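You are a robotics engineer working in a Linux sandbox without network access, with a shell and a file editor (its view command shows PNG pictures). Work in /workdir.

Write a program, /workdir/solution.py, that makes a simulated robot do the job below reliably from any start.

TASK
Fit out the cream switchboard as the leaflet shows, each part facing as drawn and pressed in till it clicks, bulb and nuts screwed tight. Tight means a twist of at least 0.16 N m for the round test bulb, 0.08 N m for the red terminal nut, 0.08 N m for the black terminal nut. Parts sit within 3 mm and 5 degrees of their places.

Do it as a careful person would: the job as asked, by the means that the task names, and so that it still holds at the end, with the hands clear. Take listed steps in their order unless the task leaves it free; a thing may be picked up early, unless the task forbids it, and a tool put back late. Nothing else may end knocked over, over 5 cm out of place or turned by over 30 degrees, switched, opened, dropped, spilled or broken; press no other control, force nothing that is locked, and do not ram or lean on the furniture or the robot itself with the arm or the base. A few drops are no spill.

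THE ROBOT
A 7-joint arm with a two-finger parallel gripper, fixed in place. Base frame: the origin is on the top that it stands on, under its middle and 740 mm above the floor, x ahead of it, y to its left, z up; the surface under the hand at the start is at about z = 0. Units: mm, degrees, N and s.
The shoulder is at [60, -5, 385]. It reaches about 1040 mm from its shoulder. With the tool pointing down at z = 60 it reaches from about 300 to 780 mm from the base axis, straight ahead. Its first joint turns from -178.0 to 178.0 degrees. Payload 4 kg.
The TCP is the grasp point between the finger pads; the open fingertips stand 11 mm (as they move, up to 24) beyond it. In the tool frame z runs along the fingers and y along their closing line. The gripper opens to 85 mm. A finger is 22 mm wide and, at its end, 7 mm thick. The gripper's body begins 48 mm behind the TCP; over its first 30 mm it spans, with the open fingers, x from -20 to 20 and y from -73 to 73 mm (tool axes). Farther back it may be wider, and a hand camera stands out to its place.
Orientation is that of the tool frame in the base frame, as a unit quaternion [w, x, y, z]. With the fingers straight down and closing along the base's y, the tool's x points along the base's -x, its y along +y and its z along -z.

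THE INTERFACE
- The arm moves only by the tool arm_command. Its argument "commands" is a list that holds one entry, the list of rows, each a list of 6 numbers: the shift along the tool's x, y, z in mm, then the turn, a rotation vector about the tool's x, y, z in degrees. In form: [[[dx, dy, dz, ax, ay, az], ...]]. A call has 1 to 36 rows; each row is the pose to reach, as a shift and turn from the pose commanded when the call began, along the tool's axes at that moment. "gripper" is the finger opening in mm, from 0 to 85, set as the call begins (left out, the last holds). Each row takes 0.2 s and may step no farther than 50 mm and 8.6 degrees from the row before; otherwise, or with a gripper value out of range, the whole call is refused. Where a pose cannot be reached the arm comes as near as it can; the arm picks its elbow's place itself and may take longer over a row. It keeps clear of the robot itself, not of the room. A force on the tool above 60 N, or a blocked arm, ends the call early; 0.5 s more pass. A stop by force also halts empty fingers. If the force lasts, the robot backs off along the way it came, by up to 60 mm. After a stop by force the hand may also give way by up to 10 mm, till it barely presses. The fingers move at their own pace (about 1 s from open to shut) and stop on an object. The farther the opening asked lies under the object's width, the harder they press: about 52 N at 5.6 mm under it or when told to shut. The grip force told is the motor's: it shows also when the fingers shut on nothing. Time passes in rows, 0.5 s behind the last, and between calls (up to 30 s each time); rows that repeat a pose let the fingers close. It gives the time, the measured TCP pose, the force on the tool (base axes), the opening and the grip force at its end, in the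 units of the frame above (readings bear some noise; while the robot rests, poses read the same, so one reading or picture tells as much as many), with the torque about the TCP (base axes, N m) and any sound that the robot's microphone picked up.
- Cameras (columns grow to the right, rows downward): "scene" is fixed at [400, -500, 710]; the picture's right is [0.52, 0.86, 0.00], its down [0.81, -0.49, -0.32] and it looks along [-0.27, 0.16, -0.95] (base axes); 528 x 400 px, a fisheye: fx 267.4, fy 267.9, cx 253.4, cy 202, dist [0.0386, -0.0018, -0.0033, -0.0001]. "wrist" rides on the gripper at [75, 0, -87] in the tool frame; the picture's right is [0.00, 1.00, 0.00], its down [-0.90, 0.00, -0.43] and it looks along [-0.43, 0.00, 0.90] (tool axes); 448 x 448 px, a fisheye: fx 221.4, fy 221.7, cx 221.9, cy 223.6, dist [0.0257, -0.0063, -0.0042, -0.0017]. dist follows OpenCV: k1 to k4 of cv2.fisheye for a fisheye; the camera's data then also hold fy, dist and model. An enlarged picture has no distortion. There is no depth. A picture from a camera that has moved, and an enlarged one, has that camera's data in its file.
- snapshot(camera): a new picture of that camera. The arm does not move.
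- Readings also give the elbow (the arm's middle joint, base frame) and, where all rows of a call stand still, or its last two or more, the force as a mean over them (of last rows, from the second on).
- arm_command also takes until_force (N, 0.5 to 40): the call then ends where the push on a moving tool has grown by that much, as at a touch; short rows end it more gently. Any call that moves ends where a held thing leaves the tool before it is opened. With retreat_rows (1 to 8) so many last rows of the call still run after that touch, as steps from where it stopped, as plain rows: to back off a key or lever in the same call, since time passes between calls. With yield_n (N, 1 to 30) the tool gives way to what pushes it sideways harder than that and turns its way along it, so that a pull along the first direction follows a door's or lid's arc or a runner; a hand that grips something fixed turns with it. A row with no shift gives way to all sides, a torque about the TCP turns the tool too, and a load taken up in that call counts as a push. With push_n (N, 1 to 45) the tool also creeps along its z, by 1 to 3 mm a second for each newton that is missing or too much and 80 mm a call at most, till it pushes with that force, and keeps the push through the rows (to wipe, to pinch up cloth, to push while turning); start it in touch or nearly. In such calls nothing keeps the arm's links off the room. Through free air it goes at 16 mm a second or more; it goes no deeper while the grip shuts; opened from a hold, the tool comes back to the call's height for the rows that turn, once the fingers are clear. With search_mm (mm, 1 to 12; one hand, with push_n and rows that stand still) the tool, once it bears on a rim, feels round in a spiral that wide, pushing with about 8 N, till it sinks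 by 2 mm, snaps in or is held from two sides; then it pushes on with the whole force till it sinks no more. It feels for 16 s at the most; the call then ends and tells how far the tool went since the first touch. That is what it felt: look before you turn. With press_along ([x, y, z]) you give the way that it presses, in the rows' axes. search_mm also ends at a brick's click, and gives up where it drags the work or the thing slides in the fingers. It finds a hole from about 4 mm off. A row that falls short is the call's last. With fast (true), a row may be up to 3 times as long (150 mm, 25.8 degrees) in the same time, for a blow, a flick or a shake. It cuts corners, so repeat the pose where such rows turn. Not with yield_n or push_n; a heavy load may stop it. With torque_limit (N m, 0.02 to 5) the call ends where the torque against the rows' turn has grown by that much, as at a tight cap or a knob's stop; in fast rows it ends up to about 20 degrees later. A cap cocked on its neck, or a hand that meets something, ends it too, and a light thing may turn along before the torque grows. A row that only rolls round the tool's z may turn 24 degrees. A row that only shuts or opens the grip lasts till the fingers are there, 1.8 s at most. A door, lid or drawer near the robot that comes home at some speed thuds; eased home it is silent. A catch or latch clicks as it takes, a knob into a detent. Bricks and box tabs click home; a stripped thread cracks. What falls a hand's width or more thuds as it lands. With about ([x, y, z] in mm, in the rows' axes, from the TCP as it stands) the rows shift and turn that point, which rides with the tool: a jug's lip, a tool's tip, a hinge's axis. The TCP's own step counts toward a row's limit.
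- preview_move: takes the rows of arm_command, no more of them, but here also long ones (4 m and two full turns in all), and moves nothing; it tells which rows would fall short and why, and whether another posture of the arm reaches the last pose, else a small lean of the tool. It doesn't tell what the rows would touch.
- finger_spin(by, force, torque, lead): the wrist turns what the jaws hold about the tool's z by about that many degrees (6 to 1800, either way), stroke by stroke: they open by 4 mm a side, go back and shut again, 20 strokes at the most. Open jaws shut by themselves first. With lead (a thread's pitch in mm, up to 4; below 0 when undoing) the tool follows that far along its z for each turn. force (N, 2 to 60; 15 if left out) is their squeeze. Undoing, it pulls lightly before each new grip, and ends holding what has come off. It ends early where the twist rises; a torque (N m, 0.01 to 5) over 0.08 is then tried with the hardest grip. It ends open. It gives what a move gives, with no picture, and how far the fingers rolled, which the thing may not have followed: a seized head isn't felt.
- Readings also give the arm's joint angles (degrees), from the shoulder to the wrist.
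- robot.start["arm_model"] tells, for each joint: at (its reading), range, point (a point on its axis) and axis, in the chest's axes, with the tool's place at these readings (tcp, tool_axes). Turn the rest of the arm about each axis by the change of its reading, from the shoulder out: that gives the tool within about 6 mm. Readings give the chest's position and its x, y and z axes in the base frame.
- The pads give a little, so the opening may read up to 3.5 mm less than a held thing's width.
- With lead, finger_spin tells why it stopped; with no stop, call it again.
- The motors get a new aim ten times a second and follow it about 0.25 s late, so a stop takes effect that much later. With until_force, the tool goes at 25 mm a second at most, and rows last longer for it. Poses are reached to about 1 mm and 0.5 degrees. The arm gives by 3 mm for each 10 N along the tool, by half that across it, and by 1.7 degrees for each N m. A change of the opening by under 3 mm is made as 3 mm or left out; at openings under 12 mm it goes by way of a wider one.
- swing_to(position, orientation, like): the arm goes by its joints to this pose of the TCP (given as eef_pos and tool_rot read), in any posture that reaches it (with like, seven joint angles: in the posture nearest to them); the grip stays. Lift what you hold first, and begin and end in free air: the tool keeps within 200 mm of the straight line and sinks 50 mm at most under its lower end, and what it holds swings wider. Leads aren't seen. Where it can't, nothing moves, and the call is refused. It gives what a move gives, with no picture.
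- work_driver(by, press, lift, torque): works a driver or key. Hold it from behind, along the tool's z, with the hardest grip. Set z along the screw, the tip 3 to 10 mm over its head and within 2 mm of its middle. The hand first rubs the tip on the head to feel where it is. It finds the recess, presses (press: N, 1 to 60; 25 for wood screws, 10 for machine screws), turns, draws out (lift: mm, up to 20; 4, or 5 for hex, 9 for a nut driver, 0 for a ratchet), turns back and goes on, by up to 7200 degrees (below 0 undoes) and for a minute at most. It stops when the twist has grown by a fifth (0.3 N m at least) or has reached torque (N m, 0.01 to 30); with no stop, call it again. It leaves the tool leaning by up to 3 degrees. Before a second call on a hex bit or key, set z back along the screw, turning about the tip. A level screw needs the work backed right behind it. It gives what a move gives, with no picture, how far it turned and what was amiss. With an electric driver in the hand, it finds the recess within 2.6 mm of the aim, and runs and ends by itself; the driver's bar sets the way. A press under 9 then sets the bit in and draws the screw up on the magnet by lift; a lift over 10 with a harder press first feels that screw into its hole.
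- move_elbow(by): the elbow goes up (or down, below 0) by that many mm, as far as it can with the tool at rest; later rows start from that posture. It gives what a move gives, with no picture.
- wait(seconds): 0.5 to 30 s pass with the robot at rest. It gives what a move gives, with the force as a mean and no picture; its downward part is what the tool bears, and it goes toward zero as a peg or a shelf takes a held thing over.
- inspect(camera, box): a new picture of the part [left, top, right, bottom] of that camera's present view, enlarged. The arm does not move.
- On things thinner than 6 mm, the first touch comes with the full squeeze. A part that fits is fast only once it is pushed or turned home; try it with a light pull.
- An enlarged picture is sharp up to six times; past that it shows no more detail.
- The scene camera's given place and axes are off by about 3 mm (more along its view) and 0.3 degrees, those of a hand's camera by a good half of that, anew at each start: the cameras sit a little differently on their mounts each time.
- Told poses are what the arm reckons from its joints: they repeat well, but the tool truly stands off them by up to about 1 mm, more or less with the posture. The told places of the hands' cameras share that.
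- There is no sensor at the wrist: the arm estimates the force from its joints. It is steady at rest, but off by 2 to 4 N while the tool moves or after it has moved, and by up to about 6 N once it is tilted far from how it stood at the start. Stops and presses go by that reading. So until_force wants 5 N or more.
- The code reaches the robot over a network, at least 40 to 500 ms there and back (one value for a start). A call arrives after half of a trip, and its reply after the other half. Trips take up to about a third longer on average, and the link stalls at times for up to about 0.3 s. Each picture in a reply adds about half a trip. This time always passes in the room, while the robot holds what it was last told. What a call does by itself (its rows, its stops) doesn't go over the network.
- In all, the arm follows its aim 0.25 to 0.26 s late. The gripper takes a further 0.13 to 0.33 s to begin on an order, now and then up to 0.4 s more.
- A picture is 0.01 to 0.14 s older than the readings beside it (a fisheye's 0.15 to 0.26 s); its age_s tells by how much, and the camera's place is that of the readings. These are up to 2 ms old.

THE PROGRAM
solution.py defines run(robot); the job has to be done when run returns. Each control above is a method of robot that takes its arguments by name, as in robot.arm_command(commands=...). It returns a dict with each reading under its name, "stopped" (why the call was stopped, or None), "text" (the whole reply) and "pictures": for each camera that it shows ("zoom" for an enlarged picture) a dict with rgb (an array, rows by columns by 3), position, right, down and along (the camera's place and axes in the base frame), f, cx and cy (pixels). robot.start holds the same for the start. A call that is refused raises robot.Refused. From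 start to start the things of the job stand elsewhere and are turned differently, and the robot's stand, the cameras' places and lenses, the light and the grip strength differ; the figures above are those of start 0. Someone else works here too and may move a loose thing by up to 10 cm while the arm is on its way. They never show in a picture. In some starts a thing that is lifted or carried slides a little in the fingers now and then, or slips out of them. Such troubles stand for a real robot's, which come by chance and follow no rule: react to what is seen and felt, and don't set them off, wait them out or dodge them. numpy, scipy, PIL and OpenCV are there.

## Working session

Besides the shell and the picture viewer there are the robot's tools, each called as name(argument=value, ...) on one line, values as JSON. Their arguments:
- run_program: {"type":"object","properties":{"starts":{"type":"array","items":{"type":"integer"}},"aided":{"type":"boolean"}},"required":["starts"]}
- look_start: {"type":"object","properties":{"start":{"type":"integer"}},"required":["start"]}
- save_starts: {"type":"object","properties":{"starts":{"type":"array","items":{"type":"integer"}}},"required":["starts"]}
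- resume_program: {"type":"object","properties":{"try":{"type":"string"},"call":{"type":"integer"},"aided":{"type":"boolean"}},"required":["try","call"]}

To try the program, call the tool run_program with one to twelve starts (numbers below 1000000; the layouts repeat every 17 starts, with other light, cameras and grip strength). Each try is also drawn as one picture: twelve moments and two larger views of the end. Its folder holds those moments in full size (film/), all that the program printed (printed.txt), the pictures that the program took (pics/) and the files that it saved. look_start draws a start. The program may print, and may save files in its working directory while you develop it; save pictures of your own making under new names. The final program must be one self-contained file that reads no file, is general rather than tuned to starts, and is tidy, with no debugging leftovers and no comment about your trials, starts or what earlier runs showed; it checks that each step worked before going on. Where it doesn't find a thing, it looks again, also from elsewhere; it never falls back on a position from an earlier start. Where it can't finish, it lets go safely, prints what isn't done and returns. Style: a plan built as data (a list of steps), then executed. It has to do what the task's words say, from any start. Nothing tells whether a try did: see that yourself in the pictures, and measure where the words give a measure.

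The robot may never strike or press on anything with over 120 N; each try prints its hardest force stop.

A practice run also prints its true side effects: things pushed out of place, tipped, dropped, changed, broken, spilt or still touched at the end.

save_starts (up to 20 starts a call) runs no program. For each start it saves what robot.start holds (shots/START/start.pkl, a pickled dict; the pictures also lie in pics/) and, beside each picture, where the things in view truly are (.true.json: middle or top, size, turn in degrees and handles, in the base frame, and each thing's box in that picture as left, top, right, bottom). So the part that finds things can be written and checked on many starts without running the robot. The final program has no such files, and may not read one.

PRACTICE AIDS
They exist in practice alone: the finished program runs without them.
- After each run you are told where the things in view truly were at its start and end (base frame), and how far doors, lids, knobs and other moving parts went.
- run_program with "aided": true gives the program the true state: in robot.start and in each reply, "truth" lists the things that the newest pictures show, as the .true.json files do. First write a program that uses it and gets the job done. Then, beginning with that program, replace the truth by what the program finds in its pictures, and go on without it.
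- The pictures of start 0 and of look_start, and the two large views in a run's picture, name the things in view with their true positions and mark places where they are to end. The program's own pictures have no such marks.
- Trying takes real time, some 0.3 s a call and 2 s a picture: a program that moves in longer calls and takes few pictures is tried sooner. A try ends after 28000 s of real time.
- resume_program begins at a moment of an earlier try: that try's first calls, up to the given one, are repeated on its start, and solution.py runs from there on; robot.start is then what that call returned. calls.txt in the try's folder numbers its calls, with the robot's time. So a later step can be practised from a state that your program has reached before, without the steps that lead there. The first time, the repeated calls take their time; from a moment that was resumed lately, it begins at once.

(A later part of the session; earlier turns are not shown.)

```bash
cd /workdir; cat src/d_plan.py src/e_arm.py
```

```text
# ---------------------------------------------------------------------------------------------------------------------
# Kinematics and planning
# ---------------------------------------------------------------------------------------------------------------------

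SHOULDER = np.array([60.0, 0.0, 385.0])
UPPER_ARM, FOREARM, WRIST_TO_TCP = 420.8, 314.4, 309.5
JOINT_LOW = np.array([-175, -126, -175, 2, -175, -117, -175.0])
JOINT_HIGH = np.array([175, 126, 175, 145, 175, 117, 175.0])
UPRIGHT_ARM = np.array([0, 0, 0, 100, 0, 80, 0.0])
SWIVELS = np.array([0, -15, 15, -30, 30.0])
STEEPEST_TILT = 68.0
HOVER = 60.0


def about(axis, radians):
    """Turns about the y (1) or z (2) axis, for an array of angles."""
    i, j = (axis + 1) % 3, (axis + 2) % 3
    turns = np.zeros(np.shape(radians) + (3, 3))
    turns[..., axis, axis] = 1
    turns[..., i, i] = turns[..., j, j] = np.cos(radians)
    turns[..., j, i], turns[..., i, j] = np.sin(radians), -np.sin(radians)
    return turns


def forward(joints):
    """Elbow, wrist and tool pose for the joint angles."""
    q = np.radians(joints)
    upper = about(2, q[0]) @ about(1, q[1])
    fore = upper @ about(2, -q[2]) @ about(1, q[3])
    hand = fore @ about(2, -q[4]) @ about(1, q[5]) @ about(2, np.pi - q[6])
    elbow = SHOULDER + UPPER_ARM * upper[:, 2]
    wrist = elbow + FOREARM * fore[:, 2]
    return elbow, wrist, frame(*hand.T, wrist + WRIST_TO_TCP * hand[:, 2])


def postures(tools):
    """Joint angles for each tool pose: one set for each swivel of the elbow and each side of the wrist."""
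    reach = (tools[:, :3, 3] - WRIST_TO_TCP * tools[:, :3, 2] - SHOULDER)[:, None]
    distance = np.linalg.norm(reach, axis=-1, keepdims=True)
    along = (distance ** 2 + UPPER_ARM ** 2 - FOREARM ** 2) / (2 * distance)
    side = unit(np.cross(Z, reach))
    swivel = np.radians(SWIVELS)[:, None]
    outward = np.cos(swivel) * np.cross(unit(reach), side) + np.sin(swivel) * side
    elbow = along * unit(reach) + np.sqrt(np.maximum(UPPER_ARM ** 2 - along ** 2, 0)) * outward
    q1, q2 = np.arctan2(elbow[..., 1], elbow[..., 0]), np.arccos(np.clip(elbow[..., 2] / UPPER_ARM, -1, 1))
    back = np.sum(elbow[..., :2] * reach[..., :2], -1) < 0
    q1, q2 = q1 - np.pi * np.sign(q1) * back, np.where(back, -q2, q2)
    upper = about(2, q1) @ about(1, q2)
    fore = np.einsum("...ji,...j->...i", upper, reach - elbow)
    q3 = -np.arctan2(fore[..., 1], fore[..., 0])
    bend = (distance[..., 0] ** 2 - UPPER_ARM ** 2 - FOREARM ** 2) / (2 * UPPER_ARM * FOREARM)
    q4 = np.arccos(np.clip(bend, -1, 1)) + 0 * q1
    hand = np.swapaxes(upper @ about(2, -q3) @ about(1, q4), -1, -2) @ tools[:, None, :3, :3]
    q5, q6 = -np.arctan2(hand[..., 1, 2], hand[..., 0, 2]), np.arccos(np.clip(hand[..., 2, 2], -1, 1))
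    q7 = -np.arctan2(-hand[..., 2, 1], hand[..., 2, 0])
    sides = [np.stack([q1, q2, q3, q4, q5 + flip, q6 * np.cos(flip), q7 + flip], -1) for flip in (0, np.pi)]
    return (np.degrees(np.concatenate(sides, 1)) + 180) % 360 - 180


def strain(joints):
    """A cost for each posture of `postures`; it grows near limits and singular postures and is infinite beyond."""
    margin = np.minimum(joints - JOINT_LOW, JOINT_HIGH - joints)
    wanted = np.array([20, 15, 20, 6, 30, 12, 30])
    cost = 3 * np.sum(np.maximum(1 - margin / wanted, 0) ** 2, -1) + np.abs(np.tile(SWIVELS, 2)) / 25
    cost += 0.5 * np.maximum(1 - np.abs(joints[..., 5]) / 15, 0) + 2 * np.maximum(1 - joints[..., 3] / 45, 0)
    return np.where(np.all(margin > wanted / 4, -1) & (joints[..., 3] > 15), cost, np.inf)


def ease(tools, rise=HOVER):
    """For each tool pose and side of the wrist: the cost of working there and up to `rise` above, and the posture above."""
    levels = np.array([postures(shift(z=z) @ tools) for z in (0, rise / 2, rise)])
    jump = np.abs(np.diff(levels, axis=0)).max((0, -1))
    cost = (strain(levels).max(0) + np.where(jump < 45, jump / 45, np.inf)).reshape(len(tools), 2, len(SWIVELS))
    best = cost.argmin(2) + (0, len(SWIVELS))
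    return cost.min(2), levels[-1, np.arange(len(tools))[:, None], best]


def skin(solid, pitch):
    """Points on the surface of a solid, about `pitch` apart."""
    points = [solid.points]
    for corners in solid.points[ConvexHull(solid.points).simplices]:
        steps = int(np.linalg.norm(corners - np.roll(corners, 1, 0), axis=1).max() / pitch) + 1
        weights = [(i, j, steps - i - j) for i in range(steps + 1) for j in range(steps + 1 - i)]
        points.append(np.array(weights) @ corners / steps)
    points = np.concatenate(points)
    return points[np.unique(np.floor(points / pitch * 1.3), axis=0, return_index=True)[1]]


def balls(points, radius):
    return np.column_stack([points, np.full(len(points), radius)])


BODY_BALLS = np.concatenate([balls(skin(solid, 14), 4) for solid in PALM + CAMERA_MOUNT])


@functools.lru_cache(None)
def hand_balls(gap):
    """The hand as small balls (x, y, z, radius); the radius holds the doubt about its shape."""
    return np.concatenate([BODY_BALLS] + [balls(skin(solid, 4), 0) if k % 5 < 2 else balls(skin(solid, 9), 2)
                                          for k, solid in enumerate(finger_solids(gap))])


def placed_balls(pose, cloud):
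    return np.column_stack([apply(pose, cloud[:, :3]), cloud[:, 3]])


def arm_balls(joints):
    elbow, wrist, _ = forward(joints)
    return balls(np.concatenate([np.linspace(SHOULDER, elbow, 10)[5:], np.linspace(elbow, wrist, 8)]), 52)


def clearance(cloud, things, enough=30.0):
    """The least distance between the balls and the things, counted up to `enough`."""
    least = enough
    for thing in things:
        low, high = thing.bounds()
        reach = cloud[:, 3:] + least
        near = cloud[np.all((cloud[:, :3] > low - reach) & (cloud[:, :3] < high + reach), 1)]
        if len(near):
            local = apply(inverse(thing.pose), near[:, :3])
            for solid in thing.bulk():
                outside = (local @ solid.planes[:, :3].T + solid.planes[:, 3]).max(1)
                least = min(least, (outside - near[:, 3]).min() - thing.doubt)
    return least


@dataclass
class Hold:
    """A way to hold a part: the tool's pose in the part's frame, and the part's width between the pads."""
    tool: np.ndarray
    width: float
    cost: float

    @property
    def opening(self):
        return min(round(self.width) + 9, 85)


UPRIGHT_HOLDS = [(0, 0)]
SQUARE_HOLDS = [(lean, 0) for lean in range(0, 360, 6)]
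SKEW_HOLDS = [(lean, skew) for lean in range(0, 360, 12) for skew in (-26, -18, -10, 10, 18, 26)]


def holds(kind, sources, goals, floors, slants):
    """The firm holds in which the hand stays over both floors with the part at a source and at a goal.

    Each slant is a lean about the closing line, and a skew of that line against the faces that it grips.
    """
    ends = [(np.unique(poses[:, 2].round(3), axis=0), floor) for poses, floor in zip((sources, goals), floors)]
    found = []
    for grip, (lean, skew) in itertools.product(kind.grips, slants):
        patch = apply(inverse(turn(Y, 180 + lean)), np.insert(grip.patch, 1, 0, axis=1))[:, [0, 2]]
        middle = patch.mean(0)
        axes = grip.axes @ turn(Y, 180 + lean) @ moved(np.eye(4), np.array([0, 0, 0, skew, 0, 0]), middle[1] * Z)
        if any((rows[:, :3] @ axes[:3, 2]).min() > -np.cos(np.radians(STEEPEST_TILT)) for rows, _ in ends):
            continue
        short = grip.width / 2 * abs(np.sin(np.radians(skew)))
        aside = 0 if slants is UPRIGHT_HOLDS else 9
        tips = lattice((middle[0] - aside, patch[:, 1].min()), (middle[0] + aside, patch[:, 1].max() + 9), 1.0)
        inside = np.minimum(11 - np.abs(patch[:, 0] - tips[:, :1]), tips[:, 1:] - short - patch[:, 1])
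        cover = np.clip(inside - 0.5, 0, 1.5) / 1.5
        area = np.maximum(cover.sum(1), 1e-6)
        off_centre = np.linalg.norm(cover @ patch / area[:, None] - middle, axis=1)
        cost = 1.2 * np.sqrt(min(len(patch), 170) / area) + off_centre / 6 + np.abs(tips[:, 0] - middle[0]) / 12
        cost += np.maximum(3 - inside.max(1), 0)
        for rows, floor in ends:
            steepest = rows[(rows[:, :3] @ axes[:3, 2]).argmin()] @ axes
            room = (tips @ steepest[[0, 2]] + steepest[3] - floor
                    - 11 * abs(steepest[0]) - (grip.width / 2 + 12) * abs(steepest[1]))
            cost += np.where(room > 1.2, 0.4 * np.maximum(3 - room, 0), np.inf)
        deepest = tips[cost.argmin(), 1]
        for limit in (np.inf, deepest - 2.5):
            limited = np.where(tips[:, 1] < limit, cost, np.inf)
            k = limited.argmin()
            if limited[k] < 6:
                tool = axes @ shift(tips[k, 0], 0, tips[k, 1] - finger_tip(grip.width))
                found += [Hold(tool @ turn(Z, spin), grip.width + abs(skew) / 10, limited[k] + abs(skew) / 10) for spin in (0, 180)]
    return found


@dataclass
class Stand:
    """A pose of the tool at work, the pose of the part there, and the arm's posture when it hovers above."""
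    tool: np.ndarray
    part: np.ndarray
    joints: np.ndarray
    cost: float


def crowding(tool, joints, opening, things):
    """A cost for how near the hand and the arm come to things when the hand goes down to this pose."""
    cloud = hand_balls(opening)
    room = min(clearance(placed_balls(tool, cloud), things, 10),
               clearance(placed_balls(shift(z=HOVER / 2) @ tool, BODY_BALLS), things, 10),
               clearance(arm_balls(joints), things, 10))
    return 6 / room - 0.6 if room > 0.7 else np.inf


def stands(options, poses):
    """For each hold, the ways to stand at one of the part's poses, not yet checked for room."""
    tools = poses[None] @ np.array([hold.tool for hold in options])[:, None]
    tilt = np.degrees(np.arccos(np.clip(-tools[..., 2, 2], -1, 1)))
    level = tilt < STEEPEST_TILT + 0.5
    cost, joints = np.full(tilt.shape + (2,), np.inf), np.zeros(tilt.shape + (2, 7))
    cost[level], joints[level] = ease(tools[level])
    cost += (tilt[..., None] / 60) ** 2
    return [[Stand(tools[h, k], poses[k], joints[h, k, side], cost[h, k, side]) for k, side in np.argwhere(np.isfinite(cost[h]))]
            for h in range(len(options))]


def roomiest(candidates, near, opening, things, limit=14.0):
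    """The best of the stands once their room and their way from a posture count, if it costs less than the limit."""
    best = None
    ways = [np.abs(stand.joints - near).max() / 150 for stand in candidates]
    for cost, stand in sorted(((stand.cost + way, stand) for stand, way in zip(candidates, ways)), key=lambda pair: pair[0]):
        if cost >= limit:
            break
        cost += crowding(stand.tool, stand.joints, opening, things)
        if cost < limit:
            best, limit = replace(stand, cost=cost), cost
    return best


@dataclass
class Carry:
    hold: Hold
    pick: Stand
    put: Stand
    cost: float


def plan_carry(kind, pose, goals, floors, things, slants, limit=15.0):
    """The best way to take a part from its pose to one of the goals in one hold."""
    sources = pose @ kind.spins
    options = holds(kind, sources, goals, floors, slants)
    if not options:
        return None
    trials = [(hold, picks, puts, min(pick.cost for pick in picks), min(put.cost for put in puts))
              for hold, picks, puts in zip(options, stands(options, sources), stands(options, goals)) if picks and puts]
    best = None
    for hold, picks, puts, least_pick, least_put in sorted(trials, key=lambda trial: trial[0].cost + sum(trial[3:])):
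        if hold.cost + least_pick + least_put >= limit - 0.5:
            break
        near = min(puts, key=lambda put: put.cost).joints if len(goals) <= ROUND else UPRIGHT_ARM
        pick = roomiest(picks, near, hold.opening, things, limit - hold.cost - least_put)
        put = pick and roomiest(puts, pick.joints, hold.opening, things, limit - hold.cost - pick.cost)
        if put:
            limit = hold.cost + pick.cost + put.cost
            best = Carry(hold, pick, put, limit)
    return best


def ways_out(joints):
    """Chains of postures that lead from this one into free air: straight up, then with the arm raised or upright."""
    tool = forward(joints)[2]
    chain = [joints]
    for rise in (50, 120, 200):
        options = postures((shift(z=rise) @ tool)[None])[0]
        jump = np.where(np.isfinite(strain(options)), np.abs(options - chain[-1]).max(1), np.inf)
        if jump.min() > 45:
            break
        chain.append(options[jump.argmin()])
    bearing = np.clip(np.degrees(np.arctan2(*(tool[:3, 3] - SHOULDER)[1::-1])), -125, 85)
    raised = np.array([bearing, -10, 0, 90, *joints[4:]])
    upright = np.array([bearing, *UPRIGHT_ARM[1:6], joints[6]])
    chains = [chain[:k + 1] for k in range(len(chain))]
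    return chains + [way + [way[-1] + share * (goal - way[-1])] for way in (chains[0], chains[-1])
                     for goal, share in ((raised, 0.25), (raised, 0.55), (raised, 1), (upright, 1))]


def plan_route(start, end, cloud, things):
    """Postures to swing through with a margin; near its two ends the route may be as close to things as it is there."""
    def room(joints, margin):
        tool = forward(joints)[2]
        return tool[:3, 3], clearance(np.concatenate([placed_balls(tool, cloud), arm_balls(joints)]), things, margin)

    ends = [room(joints, 30) for joints in (start, end)]

    @functools.lru_cache(None)
    def fits(joints, margin):
        place, there = room(np.array(joints), margin)
        return there >= min(margin, *(at_end - 1 + np.linalg.norm(place - spot) / 8 for spot, at_end in ends))

    @functools.lru_cache(None)
    def free(a, b, margin):
        path = np.linspace(a, b, int(np.abs(np.subtract(a, b)).max() / 3) + 3)[1:-1]
        return all(fits(tuple(joints), margin) for offset in (2, 0, 3, 1) for joints in path[offset::4])

    routes = [list(map(tuple, out + back[::-1])) for out in ways_out(start) for back in ways_out(end)]
    routes.sort(key=lambda route: np.sum(np.abs(np.diff(route, axis=0)).max(1) + 15))
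    for margin, route in itertools.product((24, 10), routes):
        if all(fits(joints, margin) for joints in route) and all(free(a, b, margin) for a, b in zip(route, route[1:])):
            return np.array(route[1:])
    return None


# ---------------------------------------------------------------------------------------------------------------------
# The arm and its camera
# ---------------------------------------------------------------------------------------------------------------------

class Setback(Exception):
    """A step did not go as planned; the job looks again at the given spots and tries anew."""

    def __init__(self, message, *spots):
        super().__init__(message)
        self.spots = list(spots)


def tool_pose(reading):
    pose = shift(*reading["eef_pos"])
    pose[:3, :3] = Rotation.from_quat(np.roll(reading["tool_rot"], -1)).as_matrix()
    return pose


def camera_pose(picture):
    pose = frame(picture["right"], picture["down"], picture["along"], picture["position"])
    pose[:3, :3] = Rotation.from_matrix(pose[:3, :3]).as_matrix()
    return pose


class Arm:
    def __init__(self, robot):
        self.robot, self.sounds = robot, []
        self.note(robot.start)
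        self.lens = robot.start["pictures"].get("wrist") or robot.snapshot(camera="wrist")["pictures"]["wrist"]
        self.mount = inverse(self.pose) @ camera_pose(self.lens)
        self.mount_error = np.eye(4)

    def note(self, reply):
        self.reply, self.pose = reply, tool_pose(reply)
        self.joints, self.gap = np.array(reply["joint angles"], float), reply["finger_gap"]
        self.force = np.array(reply.get("mean force", reply["wrist_force"]), float)
        if reply.get("heard"):
            self.sounds.append(str(reply["heard"]))
        return reply["stopped"]

    def send(self, rows, **options):
        return self.note(self.robot.arm_command(commands=[np.asarray(rows, float).tolist()], **options))

    def stay(self, rows=1, **options):
        return self.send(np.zeros((rows, 6)), **options)

    def rest(self):
        self.note(self.robot.wait(seconds=0.5))

    def grip(self, opening):
        self.stay(gripper=float(np.clip(opening, 0, 85)))

    def glide(self, target, step=25.0, **options):
        """Moves the tool straight to the target; tells why it stopped short, if it did."""
        change = inverse(self.pose) @ target
        twist = np.concatenate([change[:3, 3], rotvec(change)])
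        count = int(np.clip(np.ceil(max(np.linalg.norm(twist[:3]) / step, np.linalg.norm(twist[3:]) / 5)), 1, 35))
        return self.send(np.minimum(np.arange(1, count + 2) / count, 1)[:, None] * twist, **options)

    def miss(self, target):
        change = inverse(self.pose) @ target
        return max(np.linalg.norm(change[:3, 3]), np.linalg.norm(rotvec(change)))

    def reach(self, target, within=2.0, **options):
        """Glides to the target, and again while it is off by more than `within` mm or degrees."""
        for _ in range(5):
            if self.glide(target, **options) and self.miss(target) > 2:
                raise Setback(f"the arm was stopped ({self.reply['stopped']})")
            if self.miss(target) < within:
                return
        if self.miss(target) > 2:
            raise Setback("the arm fell short")

    def feel(self, target, force=8.0):
        """Moves slowly toward the target till it is there or a touch has stopped it twice; gives the way that is left."""
        left = np.inf
        for _ in range(6):
            stopped = self.glide(target, 4.0, until_force=force)
            before, left = left, np.linalg.norm(target[:3, 3] - self.pose[:3, 3])
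            if left < 1.2 or before - left < 1.0 or (not stopped and left < 2.0):
                break
        return left

    def swing(self, joints):
        """Swings to a posture in hops that are short enough to follow the straight way of the joints."""
        start = self.joints
        hops = int(np.ceil(max(np.abs((joints - start) / [50, 40, 50, 50, 65, 65, 200]).max(), 0.1)))
        for goal in np.linspace(start, joints, hops + 1)[1:]:
            self.hop(goal)

    def hop(self, joints):
        tool = forward(joints)[2]
        quaternion = np.roll(Rotation.from_matrix(tool[:3, :3]).as_quat(), 1)
        try:
            reply = self.robot.swing_to(position=tool[:3, 3].tolist(), orientation=quaternion.tolist(), like=joints.tolist())
        except self.robot.Refused as refusal:
            if np.abs(joints - self.joints).max() < 10:
                raise Setback(f"a swing was refused ({refusal})") from None
            self.hop((self.joints + joints) / 2)
            return self.hop(joints)
        if self.note(reply):
            raise Setback(f"a swing was stopped ({reply['stopped']})")

    def look(self, points):
        """An enlarged picture of the hand camera that takes in these points; None if they are out of its view."""
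        local = apply(inverse(self.pose @ self.mount), points)
        off_axis = np.arctan2(np.linalg.norm(local[:, :2], axis=1), local[:, 2])
        bent = off_axis * np.polyval([*self.lens["dist"][::-1], 1], off_axis ** 2)
        pixels = unit(local[:, :2]) * bent[:, None] * (self.lens["f"], self.lens["fy"]) + (self.lens["cx"], self.lens["cy"])
        box = np.clip(np.concatenate([pixels.min(0), pixels.max(0)]), 30, 417).round().astype(int)
        if off_axis.min() > 1 or min(box[2:] - box[:2]) < 16:
            return None
        picture = self.robot.inspect(camera="wrist", box=box.tolist())["pictures"]["zoom"]
        return View(picture, camera_pose(picture) @ self.mount_error)
```

```bash
cd /workdir; cat src/f_bench.py
```

```text
# ---------------------------------------------------------------------------------------------------------------------
# Knowing the work place
# ---------------------------------------------------------------------------------------------------------------------

STATIONS = [(x, y) for x, ys in ((360, (-160, 200)), (-20, (200, -160)), (-400, (200, -160))) for y in ys]
SURVEY_HEIGHT = 560.0
SURVEY_HALF = 220.0
SPOT_PITCH = 10.0


def square(plane, half):
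    return apply(plane, np.insert(lattice((-half, -half), (half, half), half), 2, 0, axis=1))


def around(thing, margin=10):
    """Points that frame a thing in a picture."""
    return thing.middle + (thing.corners - thing.middle) * (1 + margin / thing.kind.radius)


def disc(diameter):
    return cv2.getStructuringElement(cv2.MORPH_ELLIPSE, (diameter, diameter))


class Bench:
    """What stands where, the looks that find it out, and the arm's ways between it all."""

    def __init__(self, arm):
        self.arm = arm
        self.room = [Thing(TABLE, np.eye(4)), Thing(ROBOT, np.eye(4))]
        self.board = self.rack = None
        self.fitted, self.loose, self.clutter = {}, [], []
        self.held = None
        self.bare = set()

    def known(self, but=None):
        things = (*self.room, self.board, self.rack, *self.fitted.values(), *self.loose)
        return [thing for thing in things if thing and thing is not but]

    def obstacles(self, but=None):
        return self.known(but) + self.clutter

    def in_hand(self):
        return replace(self.held, pose=self.arm.pose @ self.held.pose)

    def floor_under(self, part):
        """The height of the table, the rack or the board, whichever is under the part."""
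        for support, top in ((self.rack, RACK_TOP), (self.board, BOARD_TOP)):
            if np.all(np.abs(apply(inverse(support.pose), part.middle)[:2]) < support.solids[0].high[:2]):
                return top
        return 0.0

    def travel(self, joints):
        """Swings to a posture by a free way; if there is none from here, from higher up."""
        cloud = hand_balls(round(self.arm.gap))
        if self.held:
            cloud = np.concatenate([cloud, balls(self.held.corners, 3)])
        for _ in range(3):
            route = plan_route(self.arm.joints, joints, cloud, self.obstacles())
            if route is not None:
                for posture in route:
                    self.arm.swing(posture)
                return
            self.arm.feel(shift(z=40) @ self.arm.pose)
        raise Setback("there is no free way for the arm")

    def sight(self, points, but=None):
        """A view of the points, and the things other than `but` that may show in it."""
        view = self.arm.look(points)
        if view is None:
            raise Setback("the camera cannot see the place")
        others = self.known(but) + [Thing(finger_solids(self.arm.gap) + PALM, self.arm.pose)]
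        return view, others + ([self.in_hand()] if self.held and but is not self.held else [])

    def look_down(self, spot, height, spins=(0, 90, 180, 270)):
        """Brings the hand camera to this height, as nearly over the spot as is easy, and aims it there."""
        way = spot[:2] - SHOULDER[:2]
        bearing = np.degrees(np.arctan2(way[1], way[0]))
        tools, costs = [], []
        for swerve, radius, spin in itertools.product(range(-45, 46, 15), range(240, 601, 60), spins):
            eye = SHOULDER * (1, 1, 0) + apply(turn(Z, bearing + swerve), radius * X) + height * Z
            along = unit(spot - eye)
            across = unit(np.cross(along, apply(turn(Z, bearing + swerve + spin), X)))
            tools.append(frame(np.cross(across, along), across, along, eye) @ turn(Y, 5) @ shift(*-self.arm.mount[:3, 3]))
            costs.append((angle(along, -Z) / 14) ** 2)
        effort, joints = ease(np.array(tools), 0)
        options = [Stand(tools[k], None, joints[k, side], effort[k, side] + costs[k]) for k, side in np.argwhere(np.isfinite(effort))]
        stand = roomiest(options, self.arm.joints, 85, [replace(thing, doubt=thing.doubt + 25) for thing in self.obstacles()], 20)
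        if not stand:
            raise Setback("there is no place to look from")
        self.travel(stand.joints)
        self.arm.rest()

    def locate(self, kind, spots, reach):
        """Finds a large thing near one of the spots."""
        for spot in spots:
            try:
                self.look_down(spot, SURVEY_HEIGHT)
                view, others = self.sight(square(shift(*spot), reach + 0.6 * kind.radius))
                patch = Patch(view, others, shift(*spot), reach + 1.6 * kind.radius + 40, 6.0)
                thing = best_match(patch, search(patch, [kind], reach, 4)).thing
                view, others = self.sight(around(thing, 50))
            except Setback:
                continue
            thing = refine(thing, [(view, others)], ON_TOP, reaches=(20, 14, 10, 7, 5, 3))
            patch = Patch(view, others, shift(*thing.middle[:2]), 1.6 * kind.radius + 20, kind.radius / 70)
            match = best_match(patch, [thing, replace(thing, pose=thing.pose @ turn(Z, 180))])
            if min(match.shown, match.edges, match.paint) > 0.45:
                return match.thing
        raise Setback(f"the {kind.name} is not to be seen")

    def calibrate(self):
        """Finds the board's exact pose, and how the camera truly sits on the hand, from views all round the board."""
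        spot, sights = self.board.middle, []
        for height, spin in ((SURVEY_HEIGHT, 0), (340, 0), (340, 90), (SURVEY_HEIGHT, 180), (340, 180), (340, 270)):
            try:
                self.look_down(spot, height, [spin])
                sights.append(self.sight(self.board.corners, self.board))
            except Setback:
                continue
        told = [view.pose for view, _ in sights]
        doubts, twists = np.array([10, 10, 0.3, 0.03, 0.03, 3, 1.5, 1.5, 2, 0.25, 0.25, 0.25]), np.zeros(12)
        start = self.board.pose
        for reach in (6, 4, 2.5, 1.5, 1.5):
            twists += solve([edge_equations(self.board, *sight, reach, spot) for sight in sights], doubts, -twists)
            self.board.pose = moved(start, twists[:6], spot)
            self.arm.mount_error = shift(*twists[6:9]) @ turn(twists[9:])
            for (view, _), pose in zip(sights, told):
                view.pose = pose @ self.arm.mount_error

    def explore(self):
        """Finds the board, the leaflet, the rack and the loose things."""
        self.clutter = [Thing([block("unseen", 4000, 4000, 0, 300)], np.eye(4))]
        self.arm.glide(shift(z=max(420 - self.arm.pose[2, 3], 0)) @ self.arm.pose, gripper=85)
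        self.board = self.locate(BOARD, [apply(turn(Z, bearing), 340 * X) for bearing in (10, -30, 50, -70, 90)], 190)
        self.room.append(Thing(WALLS, self.board.pose))
        leaflet = self.locate(LEAFLET, apply(self.board.pose, [[0, 200, 0], [-200, 200, 0], [200, 200, 0]]), 130)
        self.room.append(Thing(LEAFLET_STAND, leaflet.pose, 6.0))
        self.clutter = [Thing([block("unseen", 4000, 4000, 0, 150)], np.eye(4))]
        self.calibrate()
        self.rack = self.locate(RACK, apply(self.board.pose, [[x, y, 0] for y in (100, -130) for x in (-330, 330)]), 130)
        self.clutter = []
        self.survey_all()

    def survey_all(self, offset=(0, 0), until=lambda: False):
        for x, y in STATIONS:
            if not until():
                self.survey(apply(self.board.pose, [x + offset[0], y + offset[1], 0]))

    def survey(self, spot, on_board=False):
        """Looks down on the table round the spot, and notes anew all that lies there."""
        plane = shift(*spot[:2], BOARD_TOP) @ turn(Z, heading(self.board.pose))
        self.arm.grip(85)
        try:
            self.look_down(spot * (1, 1, 0), SURVEY_HEIGHT)
        except Setback:
            return
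        eye = (self.arm.pose @ self.arm.mount)[:3, 3]
        floor = shift(z=-BOARD_TOP) @ plane
        plane = shift(*(eye - floor[:3, 3]) * BOARD_TOP / eye[2]) @ floor
        half = SURVEY_HALF * (1 - BOARD_TOP / eye[2])
        blinds = [*self.room, self.board, Thing(finger_solids(85) + PALM, self.arm.pose)]
        for things in (self.loose, self.clutter):
            things[:] = [thing for thing in things if np.abs(apply(inverse(floor), thing.middle)[:2]).max() > SURVEY_HALF - 35
                         or trace(blinds, eye, (thing.middle - eye)[None])[0][0] < 1 or self.floor_under(thing) == RACK_TOP]
        patches = []
        for x, y in itertools.product((-0.5, 0.5), repeat=2):
            try:
                patches.append(Patch(*self.sight(square(plane @ shift(x * half, y * half), 0.55 * half)), plane, half, 2.0))
            except Setback:
                continue
        if patches:
            self.sort_out(patches, on_board)

    def sort_out(self, patches, on_board):
        """Takes a closer picture of all that stands out in the patches; what is no part is noted as clutter."""
        ground, cell, eye = patches[0].ground, patches[0].cell, patches[0].view.eye
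        seen = np.any([patch.open for patch in patches], 0) & (on_board | (ground[..., 2] < 1))
        odds = np.max([np.delete(patch.odds, [CHANNEL["table"]], 0).max(0) for patch in patches], 0)
        odd = ((cv2.GaussianBlur(np.maximum(odds, 0), (0, 0), 1.5) > 0.5) & seen).astype(np.uint8)
        spots = np.round(ground[..., :2] / SPOT_PITCH).astype(int)
        self.bare |= set(map(tuple, spots[seen & (ground[..., 2] < 1)].tolist()))
        self.bare -= set(map(tuple, spots[odd > 0].tolist()))
        odd[cv2.dilate(cv2.morphologyEx(odd, cv2.MORPH_OPEN, disc(45)), disc(9)) > 0] = 0
        for _ in range(40):
            thickness = cv2.distanceTransform(np.pad(odd, 1), cv2.DIST_L2, 5)[1:-1, 1:-1] * cell
            peak = np.unravel_index(cv2.GaussianBlur(thickness, (0, 0), 2).argmax(), odd.shape)
            if thickness[peak] < 5:
                break
            spot = ground[peak] + (eye - ground[peak]) * (1, 1, 0) * 12 / eye[2]
            match = self.identify(spot)
            done = np.linalg.norm(ground - ground[peak], axis=-1) < thickness[peak] + (6 if match else 16)
            if match:
                self.loose.append(replace(match.thing, doubt=2.0))
                covered = np.isfinite(trace([match.thing], eye, patches[0].rays)[0]).reshape(odd.shape)
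                done |= cv2.dilate(covered.astype(np.uint8), disc(7)) > 0
            elif spot[2] < 1 and clearance(balls([spot + 20 * Z], 0), [*self.room[1:], self.board, self.rack]) >= 30:
                rim = cv2.convexHull(ground[done & (odd > 0)][:, :2].astype(np.float32))[:, 0]
                height = np.clip(4 * thickness[peak], 20, 150)
                self.clutter.append(Thing([Solid("clutter", [[*xy, z] for xy in rim for z in (0, height)])], np.eye(4), 3.0))
            odd[done] = 0

    def identify(self, spot):
        """The part that lies at the spot, if there is one."""
        try:
            view, others = self.sight(square(shift(*spot) @ shift(z=12), 58))
        except Setback:
            return None
        match = recognise(view, others, spot, KINDS)
        twin = any(np.linalg.norm(thing.middle - match.thing.middle) < 18 for thing in self.loose)
        return match if match.good and not twin else None

    def free_spots(self, count):
        """Roomy places of the bare table that are easy to work at, well apart from each other."""
        cells = np.array(sorted(self.bare))
        low = cells.min(0) - 1
        bare = np.zeros(cells.max(0) - low + 2, np.uint8)
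        bare[tuple((cells - low).T)] = 1
        margin = cv2.distanceTransform(bare, cv2.DIST_L2, 5)[tuple((cells - low).T)] * SPOT_PITCH
        spots = np.insert(cells * SPOT_PITCH, 2, 0, axis=1)
        cost = ((np.linalg.norm(spots[:, :2] - SHOULDER[:2], axis=1) - 420) / 130) ** 2 + 3 * (70 / np.minimum(margin, 110)) ** 2
        cost += np.linalg.norm(spots - self.board.pose[:3, 3], axis=1) / 400
        above_table, chosen = self.obstacles()[1:], []
        for k in np.argsort(cost)[:1500]:
            if len(chosen) < count and margin[k] > 35 and all(np.linalg.norm(spots[k] - spot) > 70 for spot in chosen):
                if clearance(balls(spots[k] + [[0, 0, 10], [0, 0, 40]], 0), above_table, 50) >= 50:
                    chosen.append(spots[k])
        return chosen

    def lift_off(self, part):
        """Notes that a loose part no longer lies where it did."""
        self.loose.remove(part)
        if self.floor_under(part) < 1:
            cells = lattice(*(part.middle[:2] + np.array([[-1], [1]]) * (part.kind.radius + 8)), SPOT_PITCH / 2)
            self.bare |= set(map(tuple, np.round(cells / SPOT_PITCH).astype(int).tolist()))
```

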